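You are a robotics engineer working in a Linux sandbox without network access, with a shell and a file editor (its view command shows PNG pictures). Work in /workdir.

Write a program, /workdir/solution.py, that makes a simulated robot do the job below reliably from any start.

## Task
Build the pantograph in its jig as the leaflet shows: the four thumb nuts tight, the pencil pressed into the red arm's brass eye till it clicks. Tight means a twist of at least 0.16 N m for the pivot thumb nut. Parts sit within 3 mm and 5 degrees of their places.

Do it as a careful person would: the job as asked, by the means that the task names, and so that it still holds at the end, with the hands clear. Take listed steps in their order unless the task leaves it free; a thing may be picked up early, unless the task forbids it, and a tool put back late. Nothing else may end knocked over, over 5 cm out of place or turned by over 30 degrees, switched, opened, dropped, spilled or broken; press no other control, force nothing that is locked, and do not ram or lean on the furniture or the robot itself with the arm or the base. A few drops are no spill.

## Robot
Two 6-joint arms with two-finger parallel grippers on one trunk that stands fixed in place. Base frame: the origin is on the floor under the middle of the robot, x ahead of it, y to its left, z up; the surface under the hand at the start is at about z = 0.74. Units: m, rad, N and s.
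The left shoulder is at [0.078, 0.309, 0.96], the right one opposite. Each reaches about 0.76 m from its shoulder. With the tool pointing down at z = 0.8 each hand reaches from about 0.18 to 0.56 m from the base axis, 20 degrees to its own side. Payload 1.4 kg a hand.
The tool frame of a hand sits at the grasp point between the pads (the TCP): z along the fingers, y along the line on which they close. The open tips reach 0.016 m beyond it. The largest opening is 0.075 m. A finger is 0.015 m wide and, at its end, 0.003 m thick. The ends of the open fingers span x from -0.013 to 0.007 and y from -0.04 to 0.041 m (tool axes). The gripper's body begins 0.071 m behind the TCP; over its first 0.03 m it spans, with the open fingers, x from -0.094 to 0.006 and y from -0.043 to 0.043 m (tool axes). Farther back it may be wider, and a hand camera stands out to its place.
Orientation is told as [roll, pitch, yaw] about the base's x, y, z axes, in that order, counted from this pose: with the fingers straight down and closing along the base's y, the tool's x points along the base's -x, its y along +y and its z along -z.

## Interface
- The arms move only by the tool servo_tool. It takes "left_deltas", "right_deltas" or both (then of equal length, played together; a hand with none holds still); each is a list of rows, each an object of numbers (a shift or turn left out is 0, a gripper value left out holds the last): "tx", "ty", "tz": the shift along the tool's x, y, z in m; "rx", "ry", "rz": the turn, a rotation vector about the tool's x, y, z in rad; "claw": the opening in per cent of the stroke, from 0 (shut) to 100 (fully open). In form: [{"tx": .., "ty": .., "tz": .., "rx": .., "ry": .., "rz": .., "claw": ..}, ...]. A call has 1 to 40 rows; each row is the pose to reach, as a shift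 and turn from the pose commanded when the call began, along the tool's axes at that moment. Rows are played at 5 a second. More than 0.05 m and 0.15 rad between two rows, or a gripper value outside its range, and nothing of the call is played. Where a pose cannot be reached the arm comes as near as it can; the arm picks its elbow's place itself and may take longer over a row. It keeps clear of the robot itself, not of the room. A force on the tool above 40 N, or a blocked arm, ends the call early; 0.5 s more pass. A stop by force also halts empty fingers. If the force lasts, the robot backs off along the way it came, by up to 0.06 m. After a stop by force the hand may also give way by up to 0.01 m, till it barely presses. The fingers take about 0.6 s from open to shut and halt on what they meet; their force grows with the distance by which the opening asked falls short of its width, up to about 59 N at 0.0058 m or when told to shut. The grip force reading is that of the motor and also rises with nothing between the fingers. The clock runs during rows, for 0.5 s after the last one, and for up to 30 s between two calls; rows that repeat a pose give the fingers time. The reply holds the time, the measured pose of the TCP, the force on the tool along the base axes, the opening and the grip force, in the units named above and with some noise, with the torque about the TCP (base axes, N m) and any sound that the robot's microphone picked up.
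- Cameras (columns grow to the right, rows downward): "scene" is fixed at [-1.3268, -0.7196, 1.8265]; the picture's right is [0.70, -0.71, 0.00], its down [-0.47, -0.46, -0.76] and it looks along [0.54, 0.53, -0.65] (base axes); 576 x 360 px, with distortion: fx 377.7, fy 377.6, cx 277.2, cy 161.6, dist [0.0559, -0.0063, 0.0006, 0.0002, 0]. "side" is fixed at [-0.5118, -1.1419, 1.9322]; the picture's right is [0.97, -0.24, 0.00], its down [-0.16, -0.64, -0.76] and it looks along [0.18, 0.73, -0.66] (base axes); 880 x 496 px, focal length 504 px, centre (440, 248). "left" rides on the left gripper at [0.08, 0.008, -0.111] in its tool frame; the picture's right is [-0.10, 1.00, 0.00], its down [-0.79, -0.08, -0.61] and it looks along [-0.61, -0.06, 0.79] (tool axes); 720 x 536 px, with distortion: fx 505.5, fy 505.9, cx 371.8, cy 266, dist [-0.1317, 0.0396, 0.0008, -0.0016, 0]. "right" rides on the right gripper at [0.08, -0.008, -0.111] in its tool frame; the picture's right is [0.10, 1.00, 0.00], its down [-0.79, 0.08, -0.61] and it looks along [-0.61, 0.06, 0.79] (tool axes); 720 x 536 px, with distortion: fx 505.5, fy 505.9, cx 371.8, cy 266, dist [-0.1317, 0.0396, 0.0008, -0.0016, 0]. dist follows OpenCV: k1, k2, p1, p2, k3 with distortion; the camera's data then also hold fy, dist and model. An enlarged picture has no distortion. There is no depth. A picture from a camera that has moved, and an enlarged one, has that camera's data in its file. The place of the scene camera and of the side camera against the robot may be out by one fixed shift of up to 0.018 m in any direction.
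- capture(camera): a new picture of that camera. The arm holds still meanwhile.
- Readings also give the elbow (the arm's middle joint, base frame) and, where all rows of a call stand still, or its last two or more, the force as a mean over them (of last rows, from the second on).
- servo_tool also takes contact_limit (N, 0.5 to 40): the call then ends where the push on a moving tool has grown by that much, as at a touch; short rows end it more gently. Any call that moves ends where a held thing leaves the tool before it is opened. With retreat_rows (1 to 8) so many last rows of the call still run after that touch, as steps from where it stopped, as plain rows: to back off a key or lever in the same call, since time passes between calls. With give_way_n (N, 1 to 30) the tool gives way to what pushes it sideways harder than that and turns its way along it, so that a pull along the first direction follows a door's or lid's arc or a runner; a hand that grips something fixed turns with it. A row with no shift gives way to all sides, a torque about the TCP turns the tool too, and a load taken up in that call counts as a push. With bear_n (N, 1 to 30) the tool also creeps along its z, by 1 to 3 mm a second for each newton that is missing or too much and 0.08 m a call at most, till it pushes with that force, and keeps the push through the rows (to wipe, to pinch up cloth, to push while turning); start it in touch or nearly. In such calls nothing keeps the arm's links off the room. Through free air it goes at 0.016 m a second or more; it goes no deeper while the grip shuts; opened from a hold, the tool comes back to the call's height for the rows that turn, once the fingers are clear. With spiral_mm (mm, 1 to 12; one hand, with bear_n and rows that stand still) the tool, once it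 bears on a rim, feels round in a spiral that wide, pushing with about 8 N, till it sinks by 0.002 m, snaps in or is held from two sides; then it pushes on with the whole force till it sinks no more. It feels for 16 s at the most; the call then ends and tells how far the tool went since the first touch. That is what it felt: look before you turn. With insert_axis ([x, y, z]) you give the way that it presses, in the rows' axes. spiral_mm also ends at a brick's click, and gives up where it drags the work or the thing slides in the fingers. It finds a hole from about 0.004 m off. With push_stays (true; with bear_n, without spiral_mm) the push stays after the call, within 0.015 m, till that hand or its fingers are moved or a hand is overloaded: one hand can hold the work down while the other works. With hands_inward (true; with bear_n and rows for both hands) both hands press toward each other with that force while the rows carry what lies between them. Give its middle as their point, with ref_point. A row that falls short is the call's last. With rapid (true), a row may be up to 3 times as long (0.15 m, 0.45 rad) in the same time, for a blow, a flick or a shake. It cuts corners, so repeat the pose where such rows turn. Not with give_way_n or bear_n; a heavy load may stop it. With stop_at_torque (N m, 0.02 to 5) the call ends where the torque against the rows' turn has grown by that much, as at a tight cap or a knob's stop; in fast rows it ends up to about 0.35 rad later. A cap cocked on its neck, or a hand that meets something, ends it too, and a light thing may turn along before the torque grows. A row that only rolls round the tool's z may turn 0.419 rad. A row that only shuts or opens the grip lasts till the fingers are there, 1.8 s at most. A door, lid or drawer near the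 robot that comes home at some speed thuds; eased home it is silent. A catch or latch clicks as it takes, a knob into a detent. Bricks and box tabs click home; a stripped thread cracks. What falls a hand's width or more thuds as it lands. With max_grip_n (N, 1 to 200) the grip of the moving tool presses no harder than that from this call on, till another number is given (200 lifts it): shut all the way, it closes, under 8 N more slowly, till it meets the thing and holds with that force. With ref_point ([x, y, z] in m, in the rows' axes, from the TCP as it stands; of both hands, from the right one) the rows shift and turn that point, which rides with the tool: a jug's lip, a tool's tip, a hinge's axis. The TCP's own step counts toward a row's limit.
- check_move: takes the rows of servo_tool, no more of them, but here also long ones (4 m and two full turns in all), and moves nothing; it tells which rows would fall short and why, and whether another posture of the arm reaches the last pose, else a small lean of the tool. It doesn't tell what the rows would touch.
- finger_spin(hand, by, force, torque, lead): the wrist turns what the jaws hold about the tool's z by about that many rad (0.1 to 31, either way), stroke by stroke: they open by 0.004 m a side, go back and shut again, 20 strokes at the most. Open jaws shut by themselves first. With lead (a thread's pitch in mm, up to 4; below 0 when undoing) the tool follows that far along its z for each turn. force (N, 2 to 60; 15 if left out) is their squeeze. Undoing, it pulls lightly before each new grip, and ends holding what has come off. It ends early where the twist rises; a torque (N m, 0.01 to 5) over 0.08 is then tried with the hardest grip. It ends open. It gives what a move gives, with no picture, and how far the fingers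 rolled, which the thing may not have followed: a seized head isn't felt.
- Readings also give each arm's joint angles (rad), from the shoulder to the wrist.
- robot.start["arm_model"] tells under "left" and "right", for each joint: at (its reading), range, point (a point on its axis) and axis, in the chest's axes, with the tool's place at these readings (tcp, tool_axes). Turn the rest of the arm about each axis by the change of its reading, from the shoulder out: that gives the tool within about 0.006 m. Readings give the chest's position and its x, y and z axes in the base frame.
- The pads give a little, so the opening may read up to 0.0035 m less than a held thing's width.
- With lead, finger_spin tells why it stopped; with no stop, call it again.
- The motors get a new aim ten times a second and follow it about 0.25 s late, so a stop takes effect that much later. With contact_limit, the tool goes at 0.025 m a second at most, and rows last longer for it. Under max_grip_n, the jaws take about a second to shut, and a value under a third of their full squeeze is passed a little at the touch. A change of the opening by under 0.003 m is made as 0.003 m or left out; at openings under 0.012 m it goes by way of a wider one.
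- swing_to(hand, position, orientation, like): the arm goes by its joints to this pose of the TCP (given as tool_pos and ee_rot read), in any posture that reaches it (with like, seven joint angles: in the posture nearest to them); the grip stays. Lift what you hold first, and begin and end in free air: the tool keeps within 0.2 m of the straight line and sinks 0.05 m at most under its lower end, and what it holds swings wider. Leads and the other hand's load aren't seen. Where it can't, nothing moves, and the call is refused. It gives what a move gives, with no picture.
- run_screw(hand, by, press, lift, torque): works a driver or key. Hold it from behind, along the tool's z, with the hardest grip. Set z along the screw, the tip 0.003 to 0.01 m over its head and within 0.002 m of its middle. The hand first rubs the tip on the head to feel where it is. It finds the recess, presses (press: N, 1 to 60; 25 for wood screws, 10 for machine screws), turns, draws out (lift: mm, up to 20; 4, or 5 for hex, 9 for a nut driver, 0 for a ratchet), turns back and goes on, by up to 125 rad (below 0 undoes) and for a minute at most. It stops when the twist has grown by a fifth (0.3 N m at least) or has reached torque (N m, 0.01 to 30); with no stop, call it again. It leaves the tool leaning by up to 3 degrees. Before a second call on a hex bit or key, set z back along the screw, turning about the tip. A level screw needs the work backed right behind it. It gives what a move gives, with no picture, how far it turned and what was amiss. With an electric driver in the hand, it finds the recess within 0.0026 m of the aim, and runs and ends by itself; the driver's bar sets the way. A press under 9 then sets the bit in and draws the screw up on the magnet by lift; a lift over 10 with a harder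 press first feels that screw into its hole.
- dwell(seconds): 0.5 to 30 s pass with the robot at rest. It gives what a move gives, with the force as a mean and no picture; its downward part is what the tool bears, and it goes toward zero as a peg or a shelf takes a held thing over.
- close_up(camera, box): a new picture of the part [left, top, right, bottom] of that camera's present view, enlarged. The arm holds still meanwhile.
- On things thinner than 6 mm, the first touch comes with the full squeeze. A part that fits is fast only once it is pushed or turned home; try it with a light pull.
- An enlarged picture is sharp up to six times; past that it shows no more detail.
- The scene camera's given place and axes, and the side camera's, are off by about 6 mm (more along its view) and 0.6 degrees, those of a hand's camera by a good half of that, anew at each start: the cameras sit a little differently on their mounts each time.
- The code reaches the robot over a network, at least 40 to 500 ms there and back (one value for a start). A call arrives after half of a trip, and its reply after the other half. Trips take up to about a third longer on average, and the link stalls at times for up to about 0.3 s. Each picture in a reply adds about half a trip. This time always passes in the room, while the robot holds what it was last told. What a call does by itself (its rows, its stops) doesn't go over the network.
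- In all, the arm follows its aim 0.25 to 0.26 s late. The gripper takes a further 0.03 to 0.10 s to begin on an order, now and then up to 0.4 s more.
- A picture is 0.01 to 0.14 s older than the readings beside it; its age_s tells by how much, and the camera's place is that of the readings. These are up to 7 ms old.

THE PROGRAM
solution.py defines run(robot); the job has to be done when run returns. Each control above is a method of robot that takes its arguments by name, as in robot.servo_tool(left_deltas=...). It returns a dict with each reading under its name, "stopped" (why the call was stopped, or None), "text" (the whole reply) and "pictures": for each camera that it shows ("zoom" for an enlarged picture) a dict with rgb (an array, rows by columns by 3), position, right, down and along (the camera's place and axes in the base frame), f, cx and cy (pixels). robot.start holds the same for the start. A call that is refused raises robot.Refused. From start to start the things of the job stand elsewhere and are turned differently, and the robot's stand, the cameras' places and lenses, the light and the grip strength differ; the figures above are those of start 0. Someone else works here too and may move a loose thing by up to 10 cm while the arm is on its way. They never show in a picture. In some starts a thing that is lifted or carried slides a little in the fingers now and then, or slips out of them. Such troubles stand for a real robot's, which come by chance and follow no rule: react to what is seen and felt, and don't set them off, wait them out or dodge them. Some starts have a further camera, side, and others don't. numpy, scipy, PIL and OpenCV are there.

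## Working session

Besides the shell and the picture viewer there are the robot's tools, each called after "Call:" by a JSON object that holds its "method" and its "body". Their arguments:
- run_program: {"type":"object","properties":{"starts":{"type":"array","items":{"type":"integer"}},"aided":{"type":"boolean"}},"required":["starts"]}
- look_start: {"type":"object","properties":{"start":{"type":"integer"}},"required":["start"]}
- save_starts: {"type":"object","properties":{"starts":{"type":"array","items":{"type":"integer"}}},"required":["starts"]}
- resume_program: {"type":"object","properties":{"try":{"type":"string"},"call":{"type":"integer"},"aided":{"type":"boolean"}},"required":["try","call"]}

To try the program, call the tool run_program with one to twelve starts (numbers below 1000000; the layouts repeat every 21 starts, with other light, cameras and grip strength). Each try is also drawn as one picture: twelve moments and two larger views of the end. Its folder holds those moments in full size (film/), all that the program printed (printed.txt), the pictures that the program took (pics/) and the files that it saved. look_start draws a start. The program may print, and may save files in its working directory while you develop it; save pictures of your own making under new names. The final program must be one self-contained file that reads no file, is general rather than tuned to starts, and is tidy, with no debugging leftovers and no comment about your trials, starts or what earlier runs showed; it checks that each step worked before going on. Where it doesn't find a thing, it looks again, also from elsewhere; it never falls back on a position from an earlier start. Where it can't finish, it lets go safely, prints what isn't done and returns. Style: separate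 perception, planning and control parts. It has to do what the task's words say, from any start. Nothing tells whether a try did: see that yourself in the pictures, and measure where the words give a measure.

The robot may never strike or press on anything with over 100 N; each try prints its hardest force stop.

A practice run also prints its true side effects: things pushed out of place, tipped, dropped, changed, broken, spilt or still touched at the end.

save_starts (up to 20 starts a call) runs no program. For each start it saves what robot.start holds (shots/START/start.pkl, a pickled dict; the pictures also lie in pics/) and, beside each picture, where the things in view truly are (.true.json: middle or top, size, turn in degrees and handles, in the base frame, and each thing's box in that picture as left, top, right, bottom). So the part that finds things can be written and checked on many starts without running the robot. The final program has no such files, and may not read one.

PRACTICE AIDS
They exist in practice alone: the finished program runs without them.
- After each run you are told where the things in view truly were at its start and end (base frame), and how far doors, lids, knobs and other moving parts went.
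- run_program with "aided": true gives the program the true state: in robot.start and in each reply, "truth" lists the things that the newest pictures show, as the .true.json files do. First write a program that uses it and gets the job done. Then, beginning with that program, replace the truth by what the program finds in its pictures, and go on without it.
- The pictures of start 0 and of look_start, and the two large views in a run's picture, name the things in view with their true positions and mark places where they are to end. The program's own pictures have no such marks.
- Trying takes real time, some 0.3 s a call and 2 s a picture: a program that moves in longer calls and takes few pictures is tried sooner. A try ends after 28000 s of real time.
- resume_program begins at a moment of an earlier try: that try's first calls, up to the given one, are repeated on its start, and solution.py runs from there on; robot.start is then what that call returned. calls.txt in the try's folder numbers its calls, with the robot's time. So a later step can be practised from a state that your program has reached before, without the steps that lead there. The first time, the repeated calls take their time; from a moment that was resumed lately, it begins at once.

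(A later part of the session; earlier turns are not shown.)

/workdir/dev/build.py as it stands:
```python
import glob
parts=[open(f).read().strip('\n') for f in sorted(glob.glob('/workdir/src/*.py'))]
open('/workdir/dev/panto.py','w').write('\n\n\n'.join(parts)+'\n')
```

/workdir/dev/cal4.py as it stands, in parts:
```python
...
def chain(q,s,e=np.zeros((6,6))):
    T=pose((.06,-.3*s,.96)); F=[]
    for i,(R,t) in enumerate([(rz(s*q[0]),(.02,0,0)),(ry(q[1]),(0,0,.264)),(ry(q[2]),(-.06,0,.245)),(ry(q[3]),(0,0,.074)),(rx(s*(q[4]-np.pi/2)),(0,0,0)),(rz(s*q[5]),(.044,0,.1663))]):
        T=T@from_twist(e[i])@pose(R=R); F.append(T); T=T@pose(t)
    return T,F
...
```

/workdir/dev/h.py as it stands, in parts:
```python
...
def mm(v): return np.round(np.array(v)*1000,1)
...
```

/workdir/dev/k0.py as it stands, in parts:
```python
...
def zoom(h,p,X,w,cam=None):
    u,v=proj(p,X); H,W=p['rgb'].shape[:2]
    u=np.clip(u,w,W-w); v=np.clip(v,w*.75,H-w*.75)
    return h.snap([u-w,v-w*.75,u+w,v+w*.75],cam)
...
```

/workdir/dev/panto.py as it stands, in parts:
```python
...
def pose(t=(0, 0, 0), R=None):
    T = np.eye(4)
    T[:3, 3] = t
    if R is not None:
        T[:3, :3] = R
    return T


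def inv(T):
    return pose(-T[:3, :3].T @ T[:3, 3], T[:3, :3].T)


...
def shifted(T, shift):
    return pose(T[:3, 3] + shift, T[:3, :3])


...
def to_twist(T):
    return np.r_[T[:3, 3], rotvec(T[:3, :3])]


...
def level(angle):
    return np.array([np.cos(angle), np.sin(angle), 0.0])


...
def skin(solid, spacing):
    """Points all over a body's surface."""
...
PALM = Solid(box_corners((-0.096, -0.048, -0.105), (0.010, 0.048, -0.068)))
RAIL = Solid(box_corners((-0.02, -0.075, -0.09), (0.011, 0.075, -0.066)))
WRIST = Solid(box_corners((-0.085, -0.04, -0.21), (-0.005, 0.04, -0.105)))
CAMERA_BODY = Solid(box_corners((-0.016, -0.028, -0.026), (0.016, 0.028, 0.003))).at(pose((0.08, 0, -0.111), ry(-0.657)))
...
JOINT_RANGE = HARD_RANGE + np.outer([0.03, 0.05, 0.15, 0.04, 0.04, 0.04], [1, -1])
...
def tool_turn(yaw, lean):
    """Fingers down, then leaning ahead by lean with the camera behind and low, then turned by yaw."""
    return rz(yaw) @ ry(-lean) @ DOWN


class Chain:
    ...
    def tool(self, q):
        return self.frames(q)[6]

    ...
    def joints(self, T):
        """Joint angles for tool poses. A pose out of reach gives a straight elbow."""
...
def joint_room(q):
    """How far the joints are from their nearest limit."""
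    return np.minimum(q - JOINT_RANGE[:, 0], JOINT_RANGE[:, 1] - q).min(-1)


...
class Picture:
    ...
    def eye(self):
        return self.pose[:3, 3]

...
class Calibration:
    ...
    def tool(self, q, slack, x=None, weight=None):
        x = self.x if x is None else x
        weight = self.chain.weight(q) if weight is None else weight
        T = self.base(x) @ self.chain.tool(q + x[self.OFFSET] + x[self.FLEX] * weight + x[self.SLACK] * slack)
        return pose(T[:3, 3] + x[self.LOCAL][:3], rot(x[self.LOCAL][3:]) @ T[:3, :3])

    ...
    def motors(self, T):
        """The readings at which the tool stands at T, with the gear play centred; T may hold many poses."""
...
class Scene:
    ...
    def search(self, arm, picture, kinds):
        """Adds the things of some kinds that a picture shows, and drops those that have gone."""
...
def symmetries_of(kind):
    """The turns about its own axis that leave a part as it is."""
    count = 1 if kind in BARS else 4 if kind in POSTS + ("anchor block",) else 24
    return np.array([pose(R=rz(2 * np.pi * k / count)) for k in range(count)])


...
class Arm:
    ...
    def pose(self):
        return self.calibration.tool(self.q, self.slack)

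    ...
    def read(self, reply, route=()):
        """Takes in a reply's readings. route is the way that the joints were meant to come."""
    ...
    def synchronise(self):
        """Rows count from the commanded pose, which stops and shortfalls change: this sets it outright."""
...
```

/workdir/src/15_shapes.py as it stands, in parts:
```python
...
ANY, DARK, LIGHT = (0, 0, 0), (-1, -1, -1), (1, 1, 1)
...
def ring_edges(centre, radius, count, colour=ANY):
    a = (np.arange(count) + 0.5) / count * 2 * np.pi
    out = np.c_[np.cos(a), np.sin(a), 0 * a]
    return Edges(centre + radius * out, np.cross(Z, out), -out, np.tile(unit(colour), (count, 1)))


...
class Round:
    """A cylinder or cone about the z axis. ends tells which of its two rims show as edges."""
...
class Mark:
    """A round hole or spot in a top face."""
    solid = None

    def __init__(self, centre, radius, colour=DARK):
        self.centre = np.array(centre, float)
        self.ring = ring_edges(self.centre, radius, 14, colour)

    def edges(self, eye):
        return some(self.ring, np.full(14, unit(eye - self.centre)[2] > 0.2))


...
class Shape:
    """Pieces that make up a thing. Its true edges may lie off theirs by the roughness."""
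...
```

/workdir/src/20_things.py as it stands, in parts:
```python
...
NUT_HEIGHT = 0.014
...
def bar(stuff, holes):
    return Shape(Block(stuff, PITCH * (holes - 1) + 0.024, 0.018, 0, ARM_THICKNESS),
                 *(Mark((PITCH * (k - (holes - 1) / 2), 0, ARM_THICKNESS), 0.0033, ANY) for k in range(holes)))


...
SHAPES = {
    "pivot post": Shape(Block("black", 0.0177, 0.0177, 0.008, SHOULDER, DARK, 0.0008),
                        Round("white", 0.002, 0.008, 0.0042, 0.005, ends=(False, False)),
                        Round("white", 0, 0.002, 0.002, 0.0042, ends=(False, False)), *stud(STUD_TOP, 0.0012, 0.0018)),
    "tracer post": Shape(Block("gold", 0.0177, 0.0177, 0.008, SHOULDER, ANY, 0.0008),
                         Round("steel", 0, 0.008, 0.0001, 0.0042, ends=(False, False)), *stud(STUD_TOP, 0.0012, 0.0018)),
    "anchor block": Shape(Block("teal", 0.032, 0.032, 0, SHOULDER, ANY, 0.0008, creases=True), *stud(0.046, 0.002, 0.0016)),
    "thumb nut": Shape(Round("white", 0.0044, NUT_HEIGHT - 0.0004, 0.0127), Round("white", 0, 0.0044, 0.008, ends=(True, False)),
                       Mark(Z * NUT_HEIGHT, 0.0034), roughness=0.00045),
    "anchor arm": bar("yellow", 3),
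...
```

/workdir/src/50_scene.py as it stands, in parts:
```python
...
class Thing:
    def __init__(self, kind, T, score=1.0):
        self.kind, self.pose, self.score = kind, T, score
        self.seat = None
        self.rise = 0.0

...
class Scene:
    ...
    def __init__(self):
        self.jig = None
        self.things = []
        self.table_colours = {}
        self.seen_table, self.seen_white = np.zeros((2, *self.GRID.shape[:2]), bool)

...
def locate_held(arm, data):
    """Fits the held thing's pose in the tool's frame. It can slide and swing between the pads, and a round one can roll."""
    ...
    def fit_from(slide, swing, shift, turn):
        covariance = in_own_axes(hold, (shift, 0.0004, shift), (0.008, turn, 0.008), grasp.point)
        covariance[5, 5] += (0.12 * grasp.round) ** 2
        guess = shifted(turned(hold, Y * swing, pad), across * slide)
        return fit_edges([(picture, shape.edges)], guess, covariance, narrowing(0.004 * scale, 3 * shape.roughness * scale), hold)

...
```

View /workdir/m1.png

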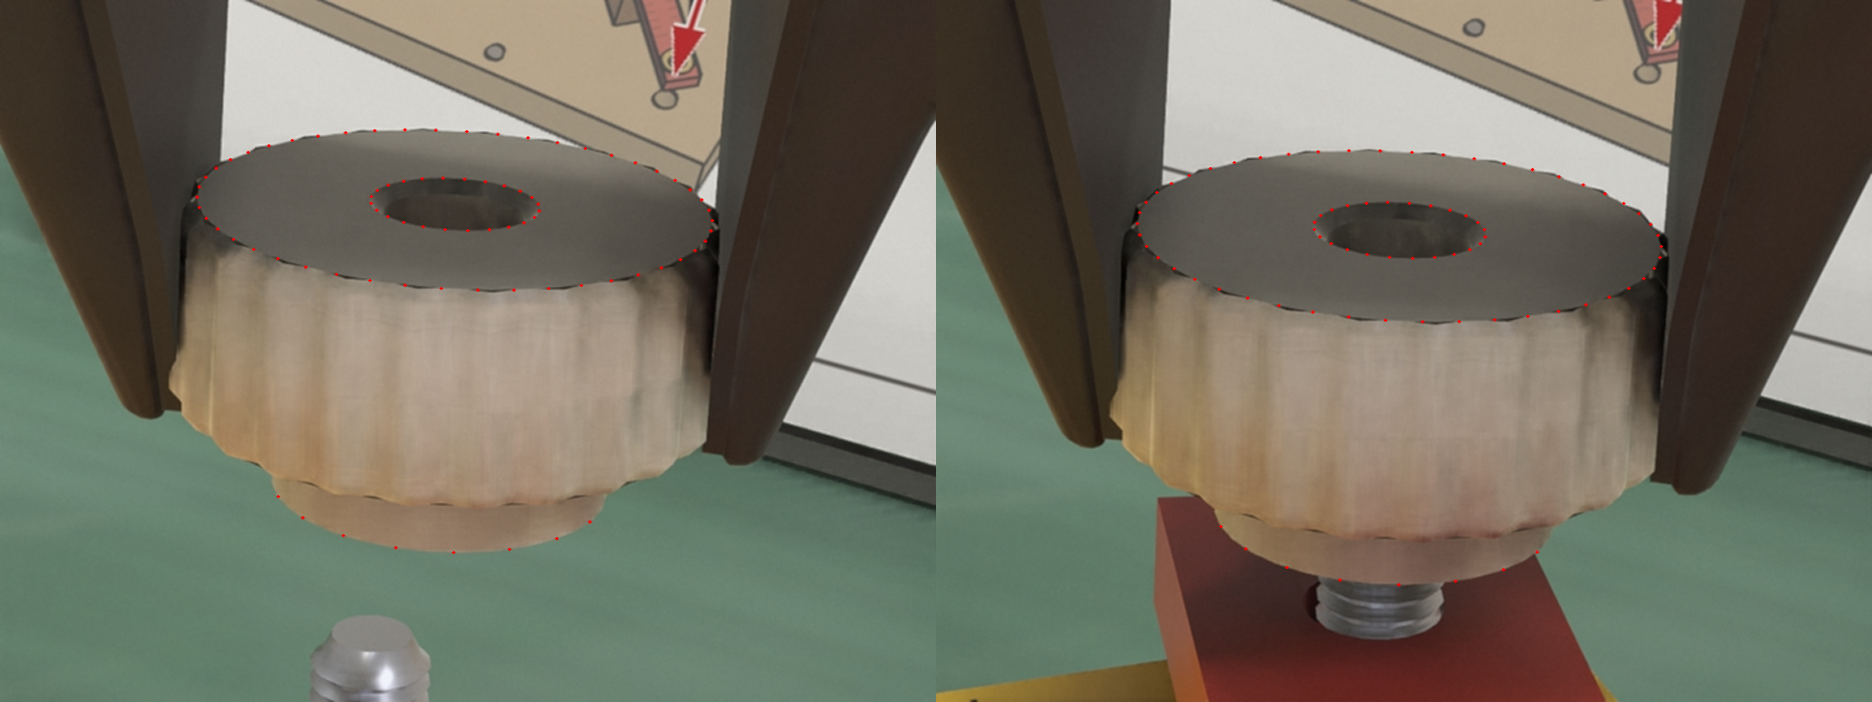

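```bash
cd /workdir; cat dev/t4.py; python - <<'EOF'
def sub(path,a,b,n=1):
    s=open(path).read(); assert s.count(a)>=1,(path,a); open(path,'w').write(s.replace(a,b) if n==0 else s.replace(a,b,n))
sub('src/15_shapes.py','''    """A round hole or spot in a top face."""''','''    """A round hole or rim in a top face."""''')
sub('src/15_shapes.py','''    def __init__(self, centre, radius, colour=DARK):
        self.centre = np.array(centre, float)
        self.ring = ring_edges(self.centre, radius, 14, colour)
''','''    def __init__(self, centre, radius):
        self.centre = np.array(centre, float)
        self.ring = ring_edges(self.centre, radius, int(np.clip(radius / 0.0003, 14, 36)))
''')
sub('src/15_shapes.py',"np.full(14, unit","np.full(len(self.ring.point), unit")
sub('src/20_things.py',"0.0033, ANY)","0.0033)")
sub('src/20_things.py','''Round("white", 0.0044, NUT_HEIGHT - 0.0004, 0.0127), Round("white", 0, 0.0044, 0.008, ends=(True, False)),
                       Mark(Z * NUT_HEIGHT, 0.0034), roughness=0.00045),''','''Round("white", 0.0044, NUT_HEIGHT, 0.0127, ends=(True, False)),
                       Round("white", 0, 0.0044, 0.008, ends=(True, False)),
                       Mark(Z * NUT_HEIGHT, 0.012), Mark(Z * NUT_HEIGHT, 0.0039), roughness=0.0003),''')
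sub('src/50_scene.py',"(0.12 * grasp.round) ** 2","(0.12 * grasp.round * (len(symmetries_of(arm.held.kind)) == 4)) ** 2")
EOF
python dev/build.py; cat > dev/n2.py <<'EOF'
exec(open('/workdir/dev/h.py').read())
np.set_printoptions(precision=2)
n,w=pickle.load(open('runs/033_start1/ck_held_far_nut.pkl','rb')); arm=w.arms[0]
def load(f):
    d=json.load(open(f[:-3]+'json')); d['rgb']=cv2.imread(f)[...,::-1]; return d
fs=sorted(glob.glob('runs/033_start1/pics/*zoom.png'))[2:]
for zl,r,rough in ((4.4,12.7,.3),(4.4,12.5,.3),(4.7,12.7,.3),(4.4,12.5,.2),(4.7,12.7,.2),(4.7,12.7,.12)):
    SHAPES['thumb nut']=Shape(Round("white", zl/1000, NUT_HEIGHT, r/1000, ends=(True, False)),Round("white", 0, 0.0044, 0.008, ends=(True, False)),Mark(Z * NUT_HEIGHT, 0.012), Mark(Z * NUT_HEIGHT, 0.0039), roughness=rough/1000)
    h=arm.hold.copy(); out=[]; t0=time.time()
    for f in fs[:4]:
        fit=locate_held(arm,load(f)); arm.hold=fit.pose; out.append((mm(fit.pose[:3,3]).tolist(),round(fit.support,2)))
    print(zl,r,rough,out,round(time.time()-t0,1)); arm.hold=h
EOF
python dev/n2.py
```

```text
exec(open('/workdir/dev/t3.py').read().replace("if __name__=='__main__'","if 0"))
exec(open('/workdir/src/40_parts.py').read())
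def true_pose(x):
    kind=KIND.get(x['name'],x['name'])
    if kind not in SHAPES: return None,None
    R=rz(np.radians(x['yaw']))
    return kind,pose(x['centre'],R)
KIND['pantograph pencil']='pencil in stand'; KIND['pencil stand']='x'; tot={}; ims=[]; tt=0; n=0; ref0=None
for s,i,jig,G,p,ok in pictures():
    ref=table_colour(p)
    if ref is None: ref=ref0
    ref0=ref
    t=time.time(); M=Materials(p,ref); F=[]
    def floor_at(px):
        q=apply(inv(jig),p.on_level(px,TABLE+.03)[0])
        if not(-.2<q[0]<.5 and -.75<q[1]<.5) : return TABLE,None
        return (TABLE+.018,'wood') if (BOARD[0,:2]<q[:2]).all() and (q[:2]<BOARD[2,:2]).all() else (TABLE,'table')
    F=find_things(p,M,floor_at,SHAPES)
    tt+=time.time()-t; n+=1
    TT=[(k,G@T,x) for x in truth(s) for k,T in [true_pose(x)] if k]
    used=set()
    for f in F:
        m=apply(f.pose,SHAPES[f.kind].middle)
        c=[(norm(T[:3,3]-m),j) for j,(k,T,x) in enumerate(TT) if k==f.kind]
        if not c and f.kind in('post holder','pencil stand'): continue
        d,j=min(c) if c else (9,None); st=tot.setdefault(f.kind,dict(ok=[],fp=[],miss=0))
        if d<.012: used.add(j); st['ok'].append((d*1e3,f.score))
        else:
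            st['fp'].append((s,i,round(f.score,2),round(d*1e3)))
            im=draw(p,[(shown(p,SHAPES[f.kind],f.pose),(0,0,255))],k=2,crop=(m,90)); cv2.putText(im,f'FP{s}/{i} {f.kind[:8]} {f.score:.2f}',(2,14),0,.45,(255,0,255),1); ims.append(im)
    for j,(k,T,x) in enumerate(TT):
        pts=apply(T,box_corners(-np.array(x['size'])/2,np.array(x['size'])/2))
        if j not in used and p.shows(p.project(pts)).all() and p.shows(p.project(T[:3,3])):
            tot.setdefault(k,dict(ok=[],fp=[],miss=0))['miss']+=1
            im=draw(p,[],k=2,crop=(T[:3,3],90)); cv2.putText(im,f'MISS{s}/{i} {k[:8]}',(2,14),0,.45,(255,255,0),1); ims.append(im)
for k,st in tot.items():
    o=np.array(st['ok']).reshape(-1,2); print(f'{k:13} ok',len(o),'err',np.percentile(o[:,0],[50,90]) if len(o) else '','score',np.percentile(o[:,1]*100,[5,50]) if len(o) else '','fp',len(st['fp']),'miss',st['miss'])
print(tt/n)
montage(ims[:66],11,'m1.png')
4.4 12.7 0.3 [([6.4, 0.3, 18.1], 0.95), ([6.4, 0.3, 18.2], 0.95), ([6.2, 0.3, 18.3], 0.95), ([6.3, 0.3, 18.1], 0.96)] 0.4
4.4 12.5 0.3 [([6.7, 0.2, 17.7], 0.94), ([6.7, 0.2, 17.7], 0.97), ([6.6, 0.2, 17.7], 0.97), ([6.7, 0.2, 17.6], 0.97)] 0.4
4.7 12.7 0.3 [([6.7, 0.2, 17.6], 0.86), ([7.0, 0.2, 17.3], 0.9), ([6.9, 0.2, 17.3], 0.9), ([6.9, 0.2, 17.3], 0.89)] 0.4
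4.4 12.5 0.2 [([6.7, 0.2, 17.7], 0.91), ([6.8, 0.2, 17.6], 0.94), ([6.6, 0.2, 17.7], 0.98), ([6.7, 0.2, 17.7], 0.97)] 0.5
4.7 12.7 0.2 [([6.8, 0.2, 17.5], 0.82), ([7.0, 0.2, 17.4], 0.84), ([6.9, 0.2, 17.3], 0.85), ([6.8, 0.2, 17.4], 0.84)] 0.5
4.7 12.7 0.12 [([6.9, 0.2, 17.3], 0.7), ([6.9, 0.1, 17.4], 0.78), ([6.8, 0.2, 17.4], 0.78), ([6.7, 0.2, 17.6], 0.78)] 0.5
```

```bash
cd /workdir; sed -i 's/Round("white", 0.0044, NUT_HEIGHT, 0.0127, ends/Round("white", 0.0045, NUT_HEIGHT, 0.01255, ends/; s/Round("white", 0, 0.0044, 0.008, ends/Round("white", 0, 0.0045, 0.008, ends/; s/roughness=0.0003)/roughness=0.00025)/' src/20_things.py; python dev/build.py; cp dev/x_nuts.py solution.py; (timeout 560 python dev/t4.py > /tmp/t4.txt 2>&1 &)
```

```text
(no output)
```

Call:
{"method": "resume_program", "body": {"try": "runs/023_start1", "call": 396, "aided": true}}

```text
start 1: the program ran to its end; ended at 969 s after 221 calls; force stops 0; side effects: none; picture: runs/034_start1/film.png
truly, at the start (base frame, m): pivot post middle [0.662, -0.073, 0.767], turned -110.0 degrees; tracer post middle [0.331, -0.348, 0.749], turned 130.0 degrees; pivot post middle [0.404, -0.282, 0.767], turned -15.0 degrees; pivot post middle [0.644, -0.43, 0.767], turned -164.0 degrees; anchor block middle [0.619, -0.208, 0.763], turned -94.0 degrees; anchor arm middle [0.414, 0.329, 0.759], turned 166.0 degrees; link arm middle [0.424, 0.368, 0.759], turned 166.0 degrees; pencil arm middle [0.433, 0.407, 0.759], turned 166.0 degrees; link arm middle [0.442, 0.446, 0.759], turned 166.0 degrees; pivot thumb nut middle [0.371, -0.326, 0.747], turned 71.0 degrees; pivot thumb nut middle [0.301, -0.415, 0.747], turned -74.0 degrees; pivot thumb nut middle [0.51, -0.214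, 0.747], turned 128.0 degrees; pivot thumb nut middle [0.734, -0.313, 0.747], turned -58.0 degrees; pantograph pencil middle [0.457, -0.427, 0.783], turned -82.0 degrees; arm rest middle [0.428, 0.388, 0.748], turned -104.0 degrees; post holder middle [0.515, -0.305, 0.749], turned -90.0 degrees
truly, at the end (base frame, m): pivot post middle [0.45, -0.06, 0.771], turned -90.0 degrees; pivot post middle [0.557, 0.03, 0.771], turned -2.0 degrees; anchor block middle [0.343, 0.21, 0.767], turned 0.0 degrees; anchor arm middle [0.45, 0.12, 0.777], turned 140.0 degrees; link arm middle [0.396, -0.015, 0.777], turned 140.0 degrees; pencil arm middle [0.449, -0.06, 0.783], turned -140.0 degrees; link arm middle [0.397, 0.075, 0.783], turned -140.0 degrees; pivot thumb nut middle [0.557, 0.03, 0.793], turned 15.0 degrees; pivot thumb nut middle [0.301, -0.415, 0.747], turned -74.0 degrees; pivot thumb nut middle [0.51, -0.214, 0.747], turned 128.0 degrees; pivot thumb nut middle [0.734, -0.313, 0.747], turned -58.0 degrees; pantograph pencil middle [0.457, -0.427, 0.783], turned -82.0 degrees; pencil stand middle [0.457, -0.427, 0.762], turned -82.0 degrees; post holder middle [0.515, -0.305, 0.749], turned -90.0 degrees; side upright middle [0.46, 0.635, 0.845], turned -90.0 degrees; brass thumb nut middle [0.355, 0.61, 0.747], turned -90.0 degrees
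 772s]   stroke 0.05 0.0243 [-6.2, 1.3, 1.7] 
[498 785s]   stroke 0.17 0.0243 [-6.4, 3.0, 1.2] 
[504 798s]   stroke 0.09 0.0247 [-7.9, 2.2, 2.7] 
[509 809s]   stroke 0.09 0.0247 [-6.9, 1.7, 1.3] 
[513 820s]   stroke 0.07 0.0247 [-6.8, 0.5, 1.6] 
[516 831s]   stroke 0.08 0.0251 [-6.5, 2.1, 0.7] 
[520 842s]   stroke 0.11 0.0243 [-7.1, 1.5, 1.4] 
[524 853s]   stroke 0.12 0.0247 [-5.6, 1.2, 3.1] 
[529 865s]   stroke 0.34 0.0247 [-5.6, 1.5, 1.3] 
[532 875s]   stroke 0.35 0.0251 [-6.3, 0.6, 1.3] 
  truth ([0.557, 0.03, 0.793], 15.0, 0, [0.786, 0.8])
[ck far_nut call 535 t=878]
left nut right final 2.8 0.026 [ 296.1 -403.3  758.2] lean 28 yaw -29 -> [447.2 125.8 804.7] lean 28 yaw 45
[541 893s]   note right hand out of reach, approached as far as the arm can: row 1 (row 1: the arm would meet the robot's body; short by 0.01 m and 0.017 rad)
 seen [ 299.4 -406.2  740.6] yaw -3 tilt 0.5
TROUBLE the fingers closed to 0.0000 m on the thumb nut
left nut right final 2.8 0.026 [ 295.1 -404.7  759.3] lean 35 yaw -18 -> [447.5 126.1 804.7] lean 35 yaw 45
[567 921s]   note right hand out of reach, approached as far as the arm can: row 11 (row 11: the arm would meet the robot's body; short by 0.003 m and 0.087 rad)
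[568 922s]   note right hand out of reach, approached as far as the arm can: row 1 (row 1: the arm would meet the robot's body; short by 0.015 m and 0.087 rad)
 seen [ 299.7 -405.9  740.5] yaw -3 tilt 0.7
[579 931s]   note right hand out of reach, approached as far as the arm can: row 10 (row 10: the arm would meet the robot's body; short by 0.005 m and 0.017 rad)
TROUBLE the fingers closed to 0.0000 m on the thumb nut
left nut right final 2.8 0.026 [ 295.5 -404.4  759.3] lean 34 yaw -18 -> [447.5 126.1 804.7] lean 35 yaw 45
[594 949s]   note right hand out of reach, approached as far as the arm can: row 11 (row 11: the arm would meet the robot's body; short by 0.003 m and 0.087 rad)
[595 950s]   note right hand out of reach, approached as far as the arm can: row 1 (row 1: the arm would meet the robot's body; short by 0.014 m and 0.07 rad)
 seen [ 299.8 -405.5  740.4] yaw -3 tilt 0.7
[606 959s]   note right hand out of reach, approached as far as the arm can: row 11 (row 11: the arm would meet the robot's body; short by 0.005 m and 0.035 rad)
TROUBLE the fingers closed to 0.0000 m on the thumb nut
Traceback (most recent call last):
  File "solution.py", line 9, in run
    m,t=get(w,step,ims); arm=m.arm
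    ^^^
TypeError: cannot unpack non-iterable NoneType object
```

```bash
cat /tmp/t4.txt
```

```text
anchor arm    ok 45 err [2.  3.6] score [58.6 81.9] fp 0 miss 1
link arm      ok 80 err [2.  3.2] score [69.9 89.6] fp 0 miss 7
pencil arm    ok 45 err [2.1 3.8] score [63.5 81.1] fp 1 miss 5
pivot post    ok 141 err [2.8 4.6] score [66.1 82.2] fp 1 miss 2
thumb nut     ok 136 err [1.6 3.1] score [70.2 83.8] fp 7 miss 0
tracer post   ok 39 err [2.7 3.8] score [71.  78.3] fp 1 miss 2
pencil in stand ok 31 err [1.9 3.4] score [70.9 78.9] fp 0 miss 0
post holder   ok 9 err [2.1 2.9] score [65.6 83.2] fp 0 miss 0
anchor block  ok 27 err [2.7 3.7] score [62.6 84.1] fp 0 miss 3
pencil        ok 0 err  score  fp 1 miss 0
1.318748554816613
```

```bash
cd /workdir; grep -n "stroke" runs/034_start1/printed.txt | head -12; sed -n 1,12p runs/034_start1/printed.txt; cat > solution.py <<'EOF'
exec(open('/workdir/dev/h.py').read())
def run(robot):
    arms=[Arm(robot,'right'),Arm(robot,'left')]
    for a in arms:
        raised = shifted(a.pose, Z * (1.04 - a.pose[2, 3])); a.run([np.clip(a.calibration.motors(raised), *JOINT_RANGE.T), a.home]); a.synchronise()
    rng=np.random.default_rng(int(robot.start['right_tool_pos'][0]*1e4)); out=[]
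    for k in range(330):
        arm=arms[k%2]; s=-arm.chain.side
        az=-s*rng.uniform(-1.0,1.45); z=rng.choice([0.755,0.775,0.8,0.85,0.92,1.0]); lean=rng.uniform(-0.3,1.15); yaw=az+rng.uniform(-1.5,1.5)
        Ts=[pose(arm.chain.shoulder*(1,1,0)+level(az)*r+Z*z,tool_turn(yaw,lean)) for r in np.arange(0.45,0.1,-0.0125)]
        Ts=[T for T in Ts if joint_room(arm.chain.joints(T))>0]
        if len(Ts)<3: continue
        o=inv(arm.chain.tool(arm.aim))
        rows=[dict(zip(("tx","ty","tz","rx","ry","rz"),map(float,to_twist(o@T)))) for T in Ts]
        try: r=robot.check_move(**{arm.name+'_deltas':rows})
        except robot.Refused as e: print('refused',e); continue
        out.append((arm.name,Ts,r['text']))
        if k<6: print(len(Ts),r['text'][:600],list(r))
    pickle.dump((arms[0].chain,arms[1].chain,out),open('scan.pkl','wb'))
EOF
```

```text
13:[440 630s]   stroke 0.05 0.0243 [-5.8, 1.7, 2.0] 
14:[446 642s]   stroke 0.04 0.0251 [-6.4, 1.9, 2.4] 
15:[450 653s]   stroke 0.1 0.0247 [-7.2, 1.7, 1.1] 
16:[453 663s]   stroke 0.05 0.0243 [-6.2, 1.8, 2.4] 
17:[456 673s]   stroke 0.08 0.0251 [-5.9, 0.8, 1.5] 
18:[460 684s]   stroke 0.05 0.0243 [-8.0, 2.0, 1.3] 
19:[464 695s]   stroke 0.06 0.0247 [-6.7, 1.7, 3.0] 
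20:[468 706s]   stroke 0.07 0.0251 [-6.2, 0.9, 2.0] 
21:[471 716s]   stroke 0.06 0.0247 [-6.6, 2.3, 1.7] 
22:[474 726s]   stroke 0.04 0.0247 [-7.2, 1.7, 1.8] 
23:[479 738s]   stroke 0.07 0.0251 [-6.8, 1.8, 1.5] 
24:[483 749s]   stroke 0.05 0.0243 [-6.8, 1.4, 2.9] 
far nut right final 3.0 0.026 [ 367.2 -317.5  758.1] lean 36 yaw 1 -> [553.7  36.8 804.7] lean 35 yaw 30
 seen [ 372.1 -317.5  739.5] yaw 1 tilt 1.0
TROUBLE the thumb nut is not where it was
far nut right final 3.0 0.026 [ 364.2 -245.3  758.7] lean 35 yaw 4 -> [553.7  36.8 804.7] lean 35 yaw 30
 seen [ 369.5 -244.6  739.5] yaw 4 tilt 0.4
[419 594s]   hold 0.88 86 [ -0.8   0.2   0.4   2.  -12.1  -1.4] 0.0243
 held 0.0243 0.88 86 [ -0.8   0.2   0.4   2.  -12.1  -1.4]
[422 596s]   hold 0.9 86 [ -0.9   0.2   0.5   2.7 -11.   -1.9] 0.0243
[428 603s]   work [212.7  -0.9  30.6] tilt 0.7 [-2.7, -0.8, 3.5] 
  truth ([0.557, 0.03, 0.799], 99.0, 0, [0.792, 0.806])
[ck on_far_nut call 431 t=606]
left 2.184160071261102 [ 35.   22.9 -80.2]
```

Call:
{"method": "run_program", "body": {"starts": [1,2,3]}}

```text
start 1: the program ran to its end; ended at 29 s after 325 calls; force stops 0; side effects: none; picture: runs/035_start1/film.png
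truly, at the start (base frame, m): pivot post middle [0.662, -0.073, 0.767], turned -110.0 degrees; tracer post middle [0.331, -0.348, 0.749], turned 130.0 degrees; pivot post middle [0.404, -0.282, 0.767], turned -15.0 degrees; pivot post middle [0.644, -0.43, 0.767], turned -164.0 degrees; anchor block middle [0.619, -0.208, 0.763], turned -94.0 degrees; anchor arm middle [0.414, 0.329, 0.759], turned 166.0 degrees; link arm middle [0.424, 0.368, 0.759], turned 166.0 degrees; pencil arm middle [0.433, 0.407, 0.759], turned 166.0 degrees; link arm middle [0.442, 0.446, 0.759], turned 166.0 degrees; pivot thumb nut middle [0.371, -0.326, 0.747], turned 71.0 degrees; pivot thumb nut middle [0.301, -0.415, 0.747], turned -74.0 degrees; pivot thumb nut middle [0.51, -0.214, 0.747], turned 128.0 degrees; pivot thumb nut middle [0.734, -0.313, 0.747], turned -58.0 degrees; pantograph pencil middle [0.457, -0.427, 0.783], turned -82.0 degrees; arm rest middle [0.428, 0.388, 0.748], turned -104.0 degrees; post holder middle [0.515, -0.305, 0.749], turned -90.0 degrees
truly, at the end (base frame, m): pivot post middle [0.662, -0.073, 0.767], turned -110.0 degrees; tracer post middle [0.331, -0.348, 0.749], turned 130.0 degrees; pivot post middle [0.644, -0.43, 0.767], turned -164.0 degrees; anchor block middle [0.619, -0.208, 0.763], turned -94.0 degrees; anchor arm middle [0.414, 0.329, 0.759], turned 166.0 degrees; link arm middle [0.424, 0.368, 0.759], turned 166.0 degrees; pencil arm middle [0.433, 0.407, 0.759], turned 166.0 degrees; link arm middle [0.442, 0.446, 0.759], turned 166.0 degrees; pivot thumb nut middle [0.371, -0.326, 0.747], turned 71.0 degrees; pivot thumb nut middle [0.301, -0.415, 0.747], turned -74.0 degrees; pivot thumb nut middle [0.51, -0.214, 0.747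], turned 128.0 degrees; pivot thumb nut middle [0.734, -0.313, 0.747], turned -58.0 degrees; pantograph pencil middle [0.457, -0.427, 0.783], turned -82.0 degrees; side upright middle [0.46, 0.635, 0.845], turned -90.0 degrees; pencil stand middle [0.457, -0.427, 0.762], turned -82.0 degrees; brass thumb nut middle [0.355, 0.61, 0.747], turned -90.0 degrees
22 every row is in reach ['stopped', 'text', 'every row is in reach', 'pictures']
28 left hand would fall short: row 19, 20, 21, 22, 23, 24, 25, 26, 27, 28 (row 19: the arm would meet the robot's body; short by 0.01 m and 0.0 rad; no clear posture reaches the last pose from here) ['stopped', 'text', 'left hand would fall short', 'pictures']
25 right hand would fall short: row 10, 11, 12, 13, 14, 15, 16, 17, 18, 19, 20, 21, 22, 23, 24, 25 (row 10: the arm would meet the robot's body; short by 0.009 m and 0.0 rad; no clear posture reaches the last pose from here) ['stopped', 'text', 'right hand would fall short', 'pictures']
26 every row is in reach ['stopped', 'text', 'every row is in reach', 'pictures']
27 right hand would fall short: row 24, 25, 26, 27 (row 24: the arm would meet the robot's body; short by 0.015 m and 0.0 rad; no clear posture reaches the last pose from here) ['stopped', 'text', 'right hand would fall short', 'pictures']
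28 every row is in reach ['stopped', 'text', 'every row is in reach', 'pictures']

start 2: the program ran to its end; ended at 107 s after 331 calls; force stops 0; side effects: none; picture: runs/035_start2/film.png
truly, at the start (base frame, m): pivot post middle [0.759, -0.074, 0.767], turned -139.0 degrees; tracer post middle [0.423, -0.196, 0.749], turned 96.0 degrees; pivot post middle [0.65, -0.066, 0.767], turned -115.0 degrees; pivot post middle [0.592, -0.122, 0.767], turned 155.0 degrees; anchor block middle [0.4, -0.285, 0.763], turned -13.0 degrees; anchor arm middle [0.466, 0.417, 0.759], turned 156.0 degrees; link arm middle [0.482, 0.453, 0.759], turned 156.0 degrees; pencil arm middle [0.498, 0.49, 0.759], turned 156.0 degrees; link arm middle [0.514, 0.527, 0.759], turned 156.0 degrees; pivot thumb nut middle [0.335, 0.046, 0.747], turned -175.0 degrees; pivot thumb nut middle [0.676, -0.265, 0.747], turned -5.0 degrees; pivot thumb nut middle [0.351, -0.163, 0.747], turned 162.0 degrees; pivot thumb nut middle [0.341, -0.044, 0.747], turned -148.0 degrees; pantograph pencil middle [0.494, -0.315, 0.783], turned -65.0 degrees; pencil stand middle [0.494, -0.315, 0.762], turned -65.0 degrees; arm rest middle [0.49, 0.472, 0.748], turned -114.0 degrees
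truly, at the end (base frame, m): pivot post middle [0.759, -0.074, 0.767], turned -139.0 degrees; tracer post middle [0.423, -0.196, 0.749], turned 96.0 degrees; pivot post middle [0.65, -0.066, 0.767], turned -115.0 degrees; pivot post middle [0.592, -0.122, 0.767], turned 155.0 degrees; anchor block middle [0.4, -0.285, 0.763], turned -13.0 degrees; anchor arm middle [0.466, 0.417, 0.759], turned 156.0 degrees; link arm middle [0.482, 0.453, 0.759], turned 156.0 degrees; pencil arm middle [0.498, 0.49, 0.759], turned 156.0 degrees; link arm middle [0.514, 0.527, 0.759], turned 156.0 degrees; pivot thumb nut middle [0.335, 0.046, 0.747], turned -175.0 degrees; pivot thumb nut middle [0.676, -0.265, 0.747], turned -5.0 degrees; pivot thumb nut middle [0.351, -0.163, 0.747], turned 162.0 degrees; pivot thumb nut middle [0.341, -0.044, 0.747], turned -148.0 degrees; pantograph pencil middle [0.494, -0.315, 0.783], turned -65.0 degrees; arm rest middle [0.49, 0.472, 0.748], turned -114.0 degrees; pencil stand middle [0.494, -0.315, 0.762], turned -65.0 degrees
28 right hand would fall short: row 26, 27, 28 (row 26: the arm would meet the robot's body; short by 0.01 m and 0.0 rad; no clear posture reaches the last pose from here; it does with the tool turned by [-0.384, 0.349, 0.017] rad about the base axes) ['stopped', 'text', 'right hand would fall short', 'pictures']
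28 left hand would fall short: row 19, 20, 21, 22, 23, 24, 25, 26, 27, 28 (row 19: the arm would meet the robot's body; short by 0.003 m and 0.0 rad; no clear posture reaches the last pose from here) ['stopped', 'text', 'left hand would fall short', 'pictures']
28 right hand would fall short: row 27, 28 (row 27: the arm would meet the robot's body; short by 0.007 m and 0.0 rad; no clear posture reaches the last pose from here; it does with the tool turned by [0.157, 0.489, -0.105] rad about the base axes) ['stopped', 'text', 'right hand would fall short', 'pictures']
21 left hand would fall short: row 20, 21 (row 20: the arm would meet the robot's body; short by 0.01 m and 0.0 rad; no clear posture reaches the last pose from here; it does with the tool turned by [-0.175, 0.122, -0.14] rad about the base axes) ['stopped', 'text', 'left hand would fall short', 'pictures']
16 right hand would fall short: row 11, 12, 13, 14, 15, 16 (row 11: the arm would meet the robot's body; short by 0.014 m and 0.0 rad; no clear posture reaches the last pose from here; it does with the tool turned by [-0.122, 0.175, -0.157] rad about the base axes) ['stopped', 'text', 'right hand would fall short', 'pictures']
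18 left hand would fall short: row 15, 16, 17, 18 (row 15: the arm would meet the robot's body; short by 0.009 m and 0.0 rad; no clear posture reaches the last pose from here; it does with the tool turned by [-0.192, 0.192, 0.0] rad about the base axes) ['stopped', 'text', 'left hand would fall short', 'pictures']

start 3: the program ran to its end; ended at 104 s after 329 calls; force stops 0; side effects: none; picture: runs/035_start3/film.png
truly, at the start (base frame, m): pivot post middle [0.413, -0.383, 0.767], turned -116.0 degrees; tracer post middle [0.436, -0.251, 0.749], turned 122.0 degrees; pivot post middle [0.717, -0.293, 0.767], turned -14.0 degrees; pivot post middle [0.378, -0.332, 0.749], turned -22.0 degrees; anchor block middle [0.326, 0.138, 0.763], turned -138.0 degrees; anchor arm middle [0.443, 0.357, 0.759], turned 180.0 degrees; link arm middle [0.443, 0.397, 0.759], turned 180.0 degrees; pencil arm middle [0.443, 0.437, 0.759], turned 180.0 degrees; link arm middle [0.443, 0.477, 0.759], turned 180.0 degrees; pivot thumb nut middle [0.427, -0.186, 0.747], turned 175.0 degrees; pivot thumb nut middle [0.418, -0.281, 0.747], turned -162.0 degrees; pivot thumb nut middle [0.346, -0.253, 0.747], turned 37.0 degrees; pivot thumb nut middle [0.622, -0.369, 0.747], turned 67.0 degrees; pantograph pencil middle [0.485, -0.351, 0.783], turned -104.0 degrees; arm rest middle [0.443, 0.417, 0.748], turned -90.0 degrees; brass thumb nut middle [0.405, 0.66, 0.747], turned -90.0 degrees
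truly, at the end (base frame, m): pivot post middle [0.413, -0.383, 0.767], turned -116.0 degrees; tracer post middle [0.436, -0.251, 0.749], turned 122.0 degrees; pivot post middle [0.717, -0.293, 0.767], turned -14.0 degrees; pivot post middle [0.378, -0.332, 0.749], turned -22.0 degrees; anchor block middle [0.326, 0.138, 0.763], turned -138.0 degrees; anchor arm middle [0.443, 0.357, 0.759], turned 180.0 degrees; link arm middle [0.443, 0.397, 0.759], turned 180.0 degrees; pencil arm middle [0.443, 0.437, 0.759], turned 180.0 degrees; link arm middle [0.443, 0.477, 0.759], turned 180.0 degrees; pivot thumb nut middle [0.427, -0.186, 0.747], turned 175.0 degrees; pivot thumb nut middle [0.418, -0.281, 0.747], turned -162.0 degrees; pivot thumb nut middle [0.346, -0.253, 0.747], turned 37.0 degrees; pivot thumb nut middle [0.622, -0.369, 0.747], turned 67.0 degrees; pantograph pencil middle [0.485, -0.351, 0.783], turned -104.0 degrees; arm rest middle [0.443, 0.417, 0.748], turned -90.0 degrees; pencil stand middle [0.485, -0.351, 0.762], turned -104.0 degrees
24 right hand would fall short: row 21, 22, 23, 24 (row 21: the arm would meet the robot's body; short by 0.006 m and 0.0 rad; no clear posture reaches the last pose from here) ['stopped', 'text', 'right hand would fall short', 'pictures']
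28 every row is in reach ['stopped', 'text', 'every row is in reach', 'pictures']
23 right hand would fall short: row 23 (row 23: the arm would meet the robot's body; short by 0.008 m and 0.0 rad; no clear posture reaches the last pose from here; it does with the tool turned by [-0.035, 0.209, -0.157] rad about the base axes) ['stopped', 'text', 'right hand would fall short', 'pictures']
27 left hand would fall short: row 20, 21, 22, 23, 24, 25, 26, 27 (row 20: the arm would meet the robot's body; short by 0.007 m and 0.0 rad; no clear posture reaches the last pose from here; it does with the tool turned by [0.0, 0.209, -0.157] rad about the base axes) ['stopped', 'text', 'left hand would fall short', 'pictures']
19 every row is in reach ['stopped', 'text', 'every row is in reach', 'pictures']
27 left hand would fall short: row 20, 21, 22, 23, 24, 25, 26, 27 (row 20: the arm would meet the robot's body; short by 0.014 m and 0.0 rad; no clear posture reaches the last pose from here) ['stopped', 'text', 'left hand would fall short', 'pictures']
```

```bash
cd /workdir; cat > dev/b1.py <<'EOF'
exec(open('/workdir/dev/h.py').read())
import re
D=[]
for f in glob.glob('runs/035_start*/scan.pkl'):
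    cr,cl,out=pickle.load(open(f,'rb'))
    for name,Ts,text in out:
        ch=cr if name=='right' else cl
        m=re.search(r'fall short: row ([\d, ]+) \(row \d+: ([^;]*);',text); bad=set(map(int,m[1].split(','))) if m else set()
        if m and 'body' not in m[2]: print(m[2]); continue
        M=np.diag([1,-1,1,1]) if name=='left' else np.eye(4)
        for i,T in enumerate(Ts,1):
            if bad and i>min(bad): break
            D.append((M@pose(-ch.shoulder)@T@M,i in bad,i,ch.joints(T)))
print(cr.shoulder,cl.shoulder)
T=np.array([d[0] for d in D]); bad=np.array([d[1] for d in D]); idx=np.array([d[2] for d in D]); Q=np.array([d[3] for d in D])
print(len(T),bad.sum())
pickle.dump((T,bad,idx,Q),open('dev/body.pkl','wb'))
im=np.full((900,1800,3),255,np.uint8)
for k,p in enumerate([(0.08,0,-0.111),(-0.044,0,-0.1663),(-0.04,0,-0.09)]):
    P=T[:,:3,:3]@np.array(p)+T[:,:3,3]
    for sel,c,r in((~bad,(180,180,180),1),(bad,(0,0,255),2)):
        for x,y,z in P[sel]:
            cv2.circle(im,(int(600*k+150+x*1000),int(350-y*700)),r,c,-1); cv2.circle(im,(int(600*k+150+x*1000),int(720-z*700)),r,c,-1)
    cv2.circle(im,(600*k+150,350),5,(255,0,0),-1); cv2.circle(im,(600*k+150,720),5,(255,0,0),-1)
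cv2.imwrite('m1.png',im)
EOF
python dev/b1.py
```

```text
joint 4 at its end (1 is at the shoulder)
joint 6 at its end (1 is at the shoulder)
joint 4 at its end (1 is at the shoulder)
joint 4 at its end (1 is at the shoulder)
joint 4 at its end (1 is at the shoulder)
joint 4 at its end (1 is at the shoulder)
joint 6 at its end (1 is at the shoulder)
joint 4 at its end (1 is at the shoulder)
joint 4, 6 at its end (1 is at the shoulder)
[ 0.1 -0.3  1. ] [0.1 0.3 1. ]
18059 674
```

View /workdir/m1.png

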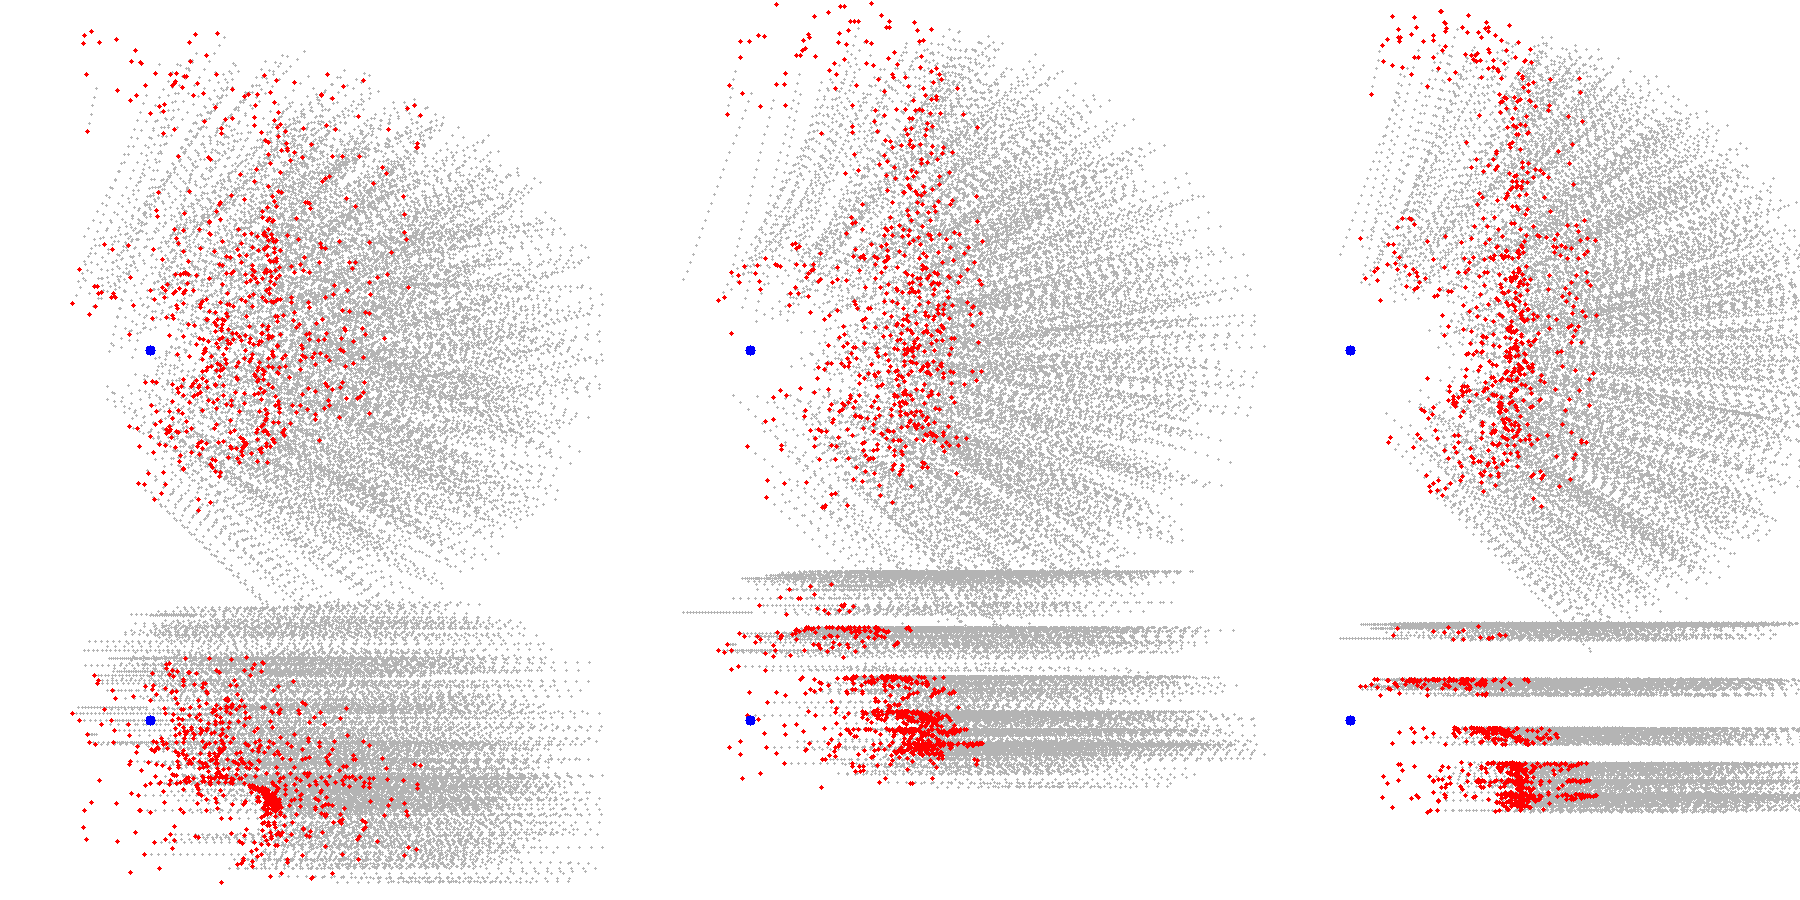

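```bash
cd /workdir; cat > dev/b2.py <<'EOF'
exec(open('/workdir/dev/h.py').read())
from scipy.optimize import minimize
np.set_printoptions(precision=0)
T,bad,idx,Q=pickle.load(open('dev/body.pkl','rb'))
pts=np.vstack([PALM.corners,RAIL.corners,WRIST.corners,CAMERA_BODY.corners,[(0,0.04,0.015),(0,-0.04,0.015)]])
S=np.vstack([skin(PALM,0.03),skin(RAIL,0.03),skin(WRIST,0.04),skin(CAMERA_BODY,0.03),[(0,0.04,0.015),(0,-0.04,0.015),(0,0.05,-0.03),(0,-0.05,-0.03)]]); print(len(S))
P=np.einsum('nab,pb->npa',T[:,:3,:3],S)+T[:,None,:3,3]
near=(P[...,0].min(1)<0.2)|bad; P=P[near].astype(np.float32); b=bad[near]; Qn=Q[near]; Tn=T[near]; ix=idx[near]
def dist(x):
    x1,y0,z0,z1,rc,zc,rt,xt=x/1000
    beam=np.maximum.reduce([P[...,0]-x1,y0-P[...,1],z0-P[...,2],P[...,2]-z1]).min(1)
    cyl=np.maximum(np.hypot(P[...,0],P[...,1])-rc,P[...,2]-zc).min(1)
    tr=(np.hypot(P[...,0]-xt,P[...,1]-0.309)-rt).min(1)
    return np.array([beam,cyl,tr])
def loss(x):
    d=dist(x).min(0); return np.where(b&(ix>1),np.log1p((np.maximum(d+0.006,0)/0.008)**2)*1.0,0).sum()+np.log1p((np.maximum(-d[~b],0)/0.008)**2).sum()*0.5
r=minimize(loss,[100,-120,-160,-110,60,50,80,-78],method='Powell',options=dict(maxfev=700,xtol=0.5)); print(r.x,r.fun)
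d=dist(r.x); dm=d.min(0)*1000
print('bad',np.percentile(dm[b],[5,25,50,75,90,95,99]),'good',np.percentile(dm[~b],[0,0.1,1,5]),np.bincount(d.argmin(0)[b]))
for i in np.flatnonzero(b&(dm>12))[:45]: print(ix[i],d[:,i]*1000,Tn[i,:3,3]*1000,Qn[i]*100)
print((b&(dm>12)).sum())
EOF
python dev/b2.py
```

```text
119
[ 120. -148. -134. -119.   50.   51.    8.  -70.] 256.40536719021014
bad [-16.  -6.  -4.  -2.   2.   7.  16.] good [-27. -14.  -6.  -1.] [510 163   1]
19 [ 67.  16. 105.] [ 67. 215. -40.] [126. -68. 262.  50. 155.  -2.]
17 [ 13. 124. 225.] [ 165.  188. -205.] [  51.   49.  235.   54.   82. -191.]
13 [ 16. 102. 180.] [ 258.  154. -160.] [ 85.  22. 280. -61. 232.  64.]
12 [ 23. 100. 440.] [ 206. -235. -205.] [-87.  38. 274. -73. 151.  -7.]
22 [ 21.  17. 375.] [ 138. -127. -110.] [-108.  -62.  287.   40.  101.  -78.]
20 [ 15.  17. 375.] [ 136. -163. -160.] [-92. -12. 274.  14. 143. -34.]
16 [ 15. 131. 176.] [ 170.  200. -160.] [  80.   20.  238.   51.  121. -139.]
10 [ 21. 207. 149.] [ 165.  294. -160.] [ 100.   43.  204.   62.  120. -143.]
19 [ 33.  26. 129.] [138. 178. -40.] [146. -77. 285.  29. 250.  68.]
7 [ 27. 220. 154.] [ 253.  277. -185.] [109.  53. 223.  -1. 240. 106.]
14 [ 14. 161. 173.] [ 149.  246. -160.] [  80.   36.  221.   67.   94. -173.]
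22 [ 40.  14. 128.] [106. 155. -40.] [168. -84. 279.  71. 259. 101.]
19 [ 17.  27. 386.] [ 139. -177. -110.] [-113.  -50.  287.   12.  114.  -50.]
5 [ 13. 266. 178.] [ 156.  368. -205.] [  95.   78.  178.   59.   78. -157.]
14
```

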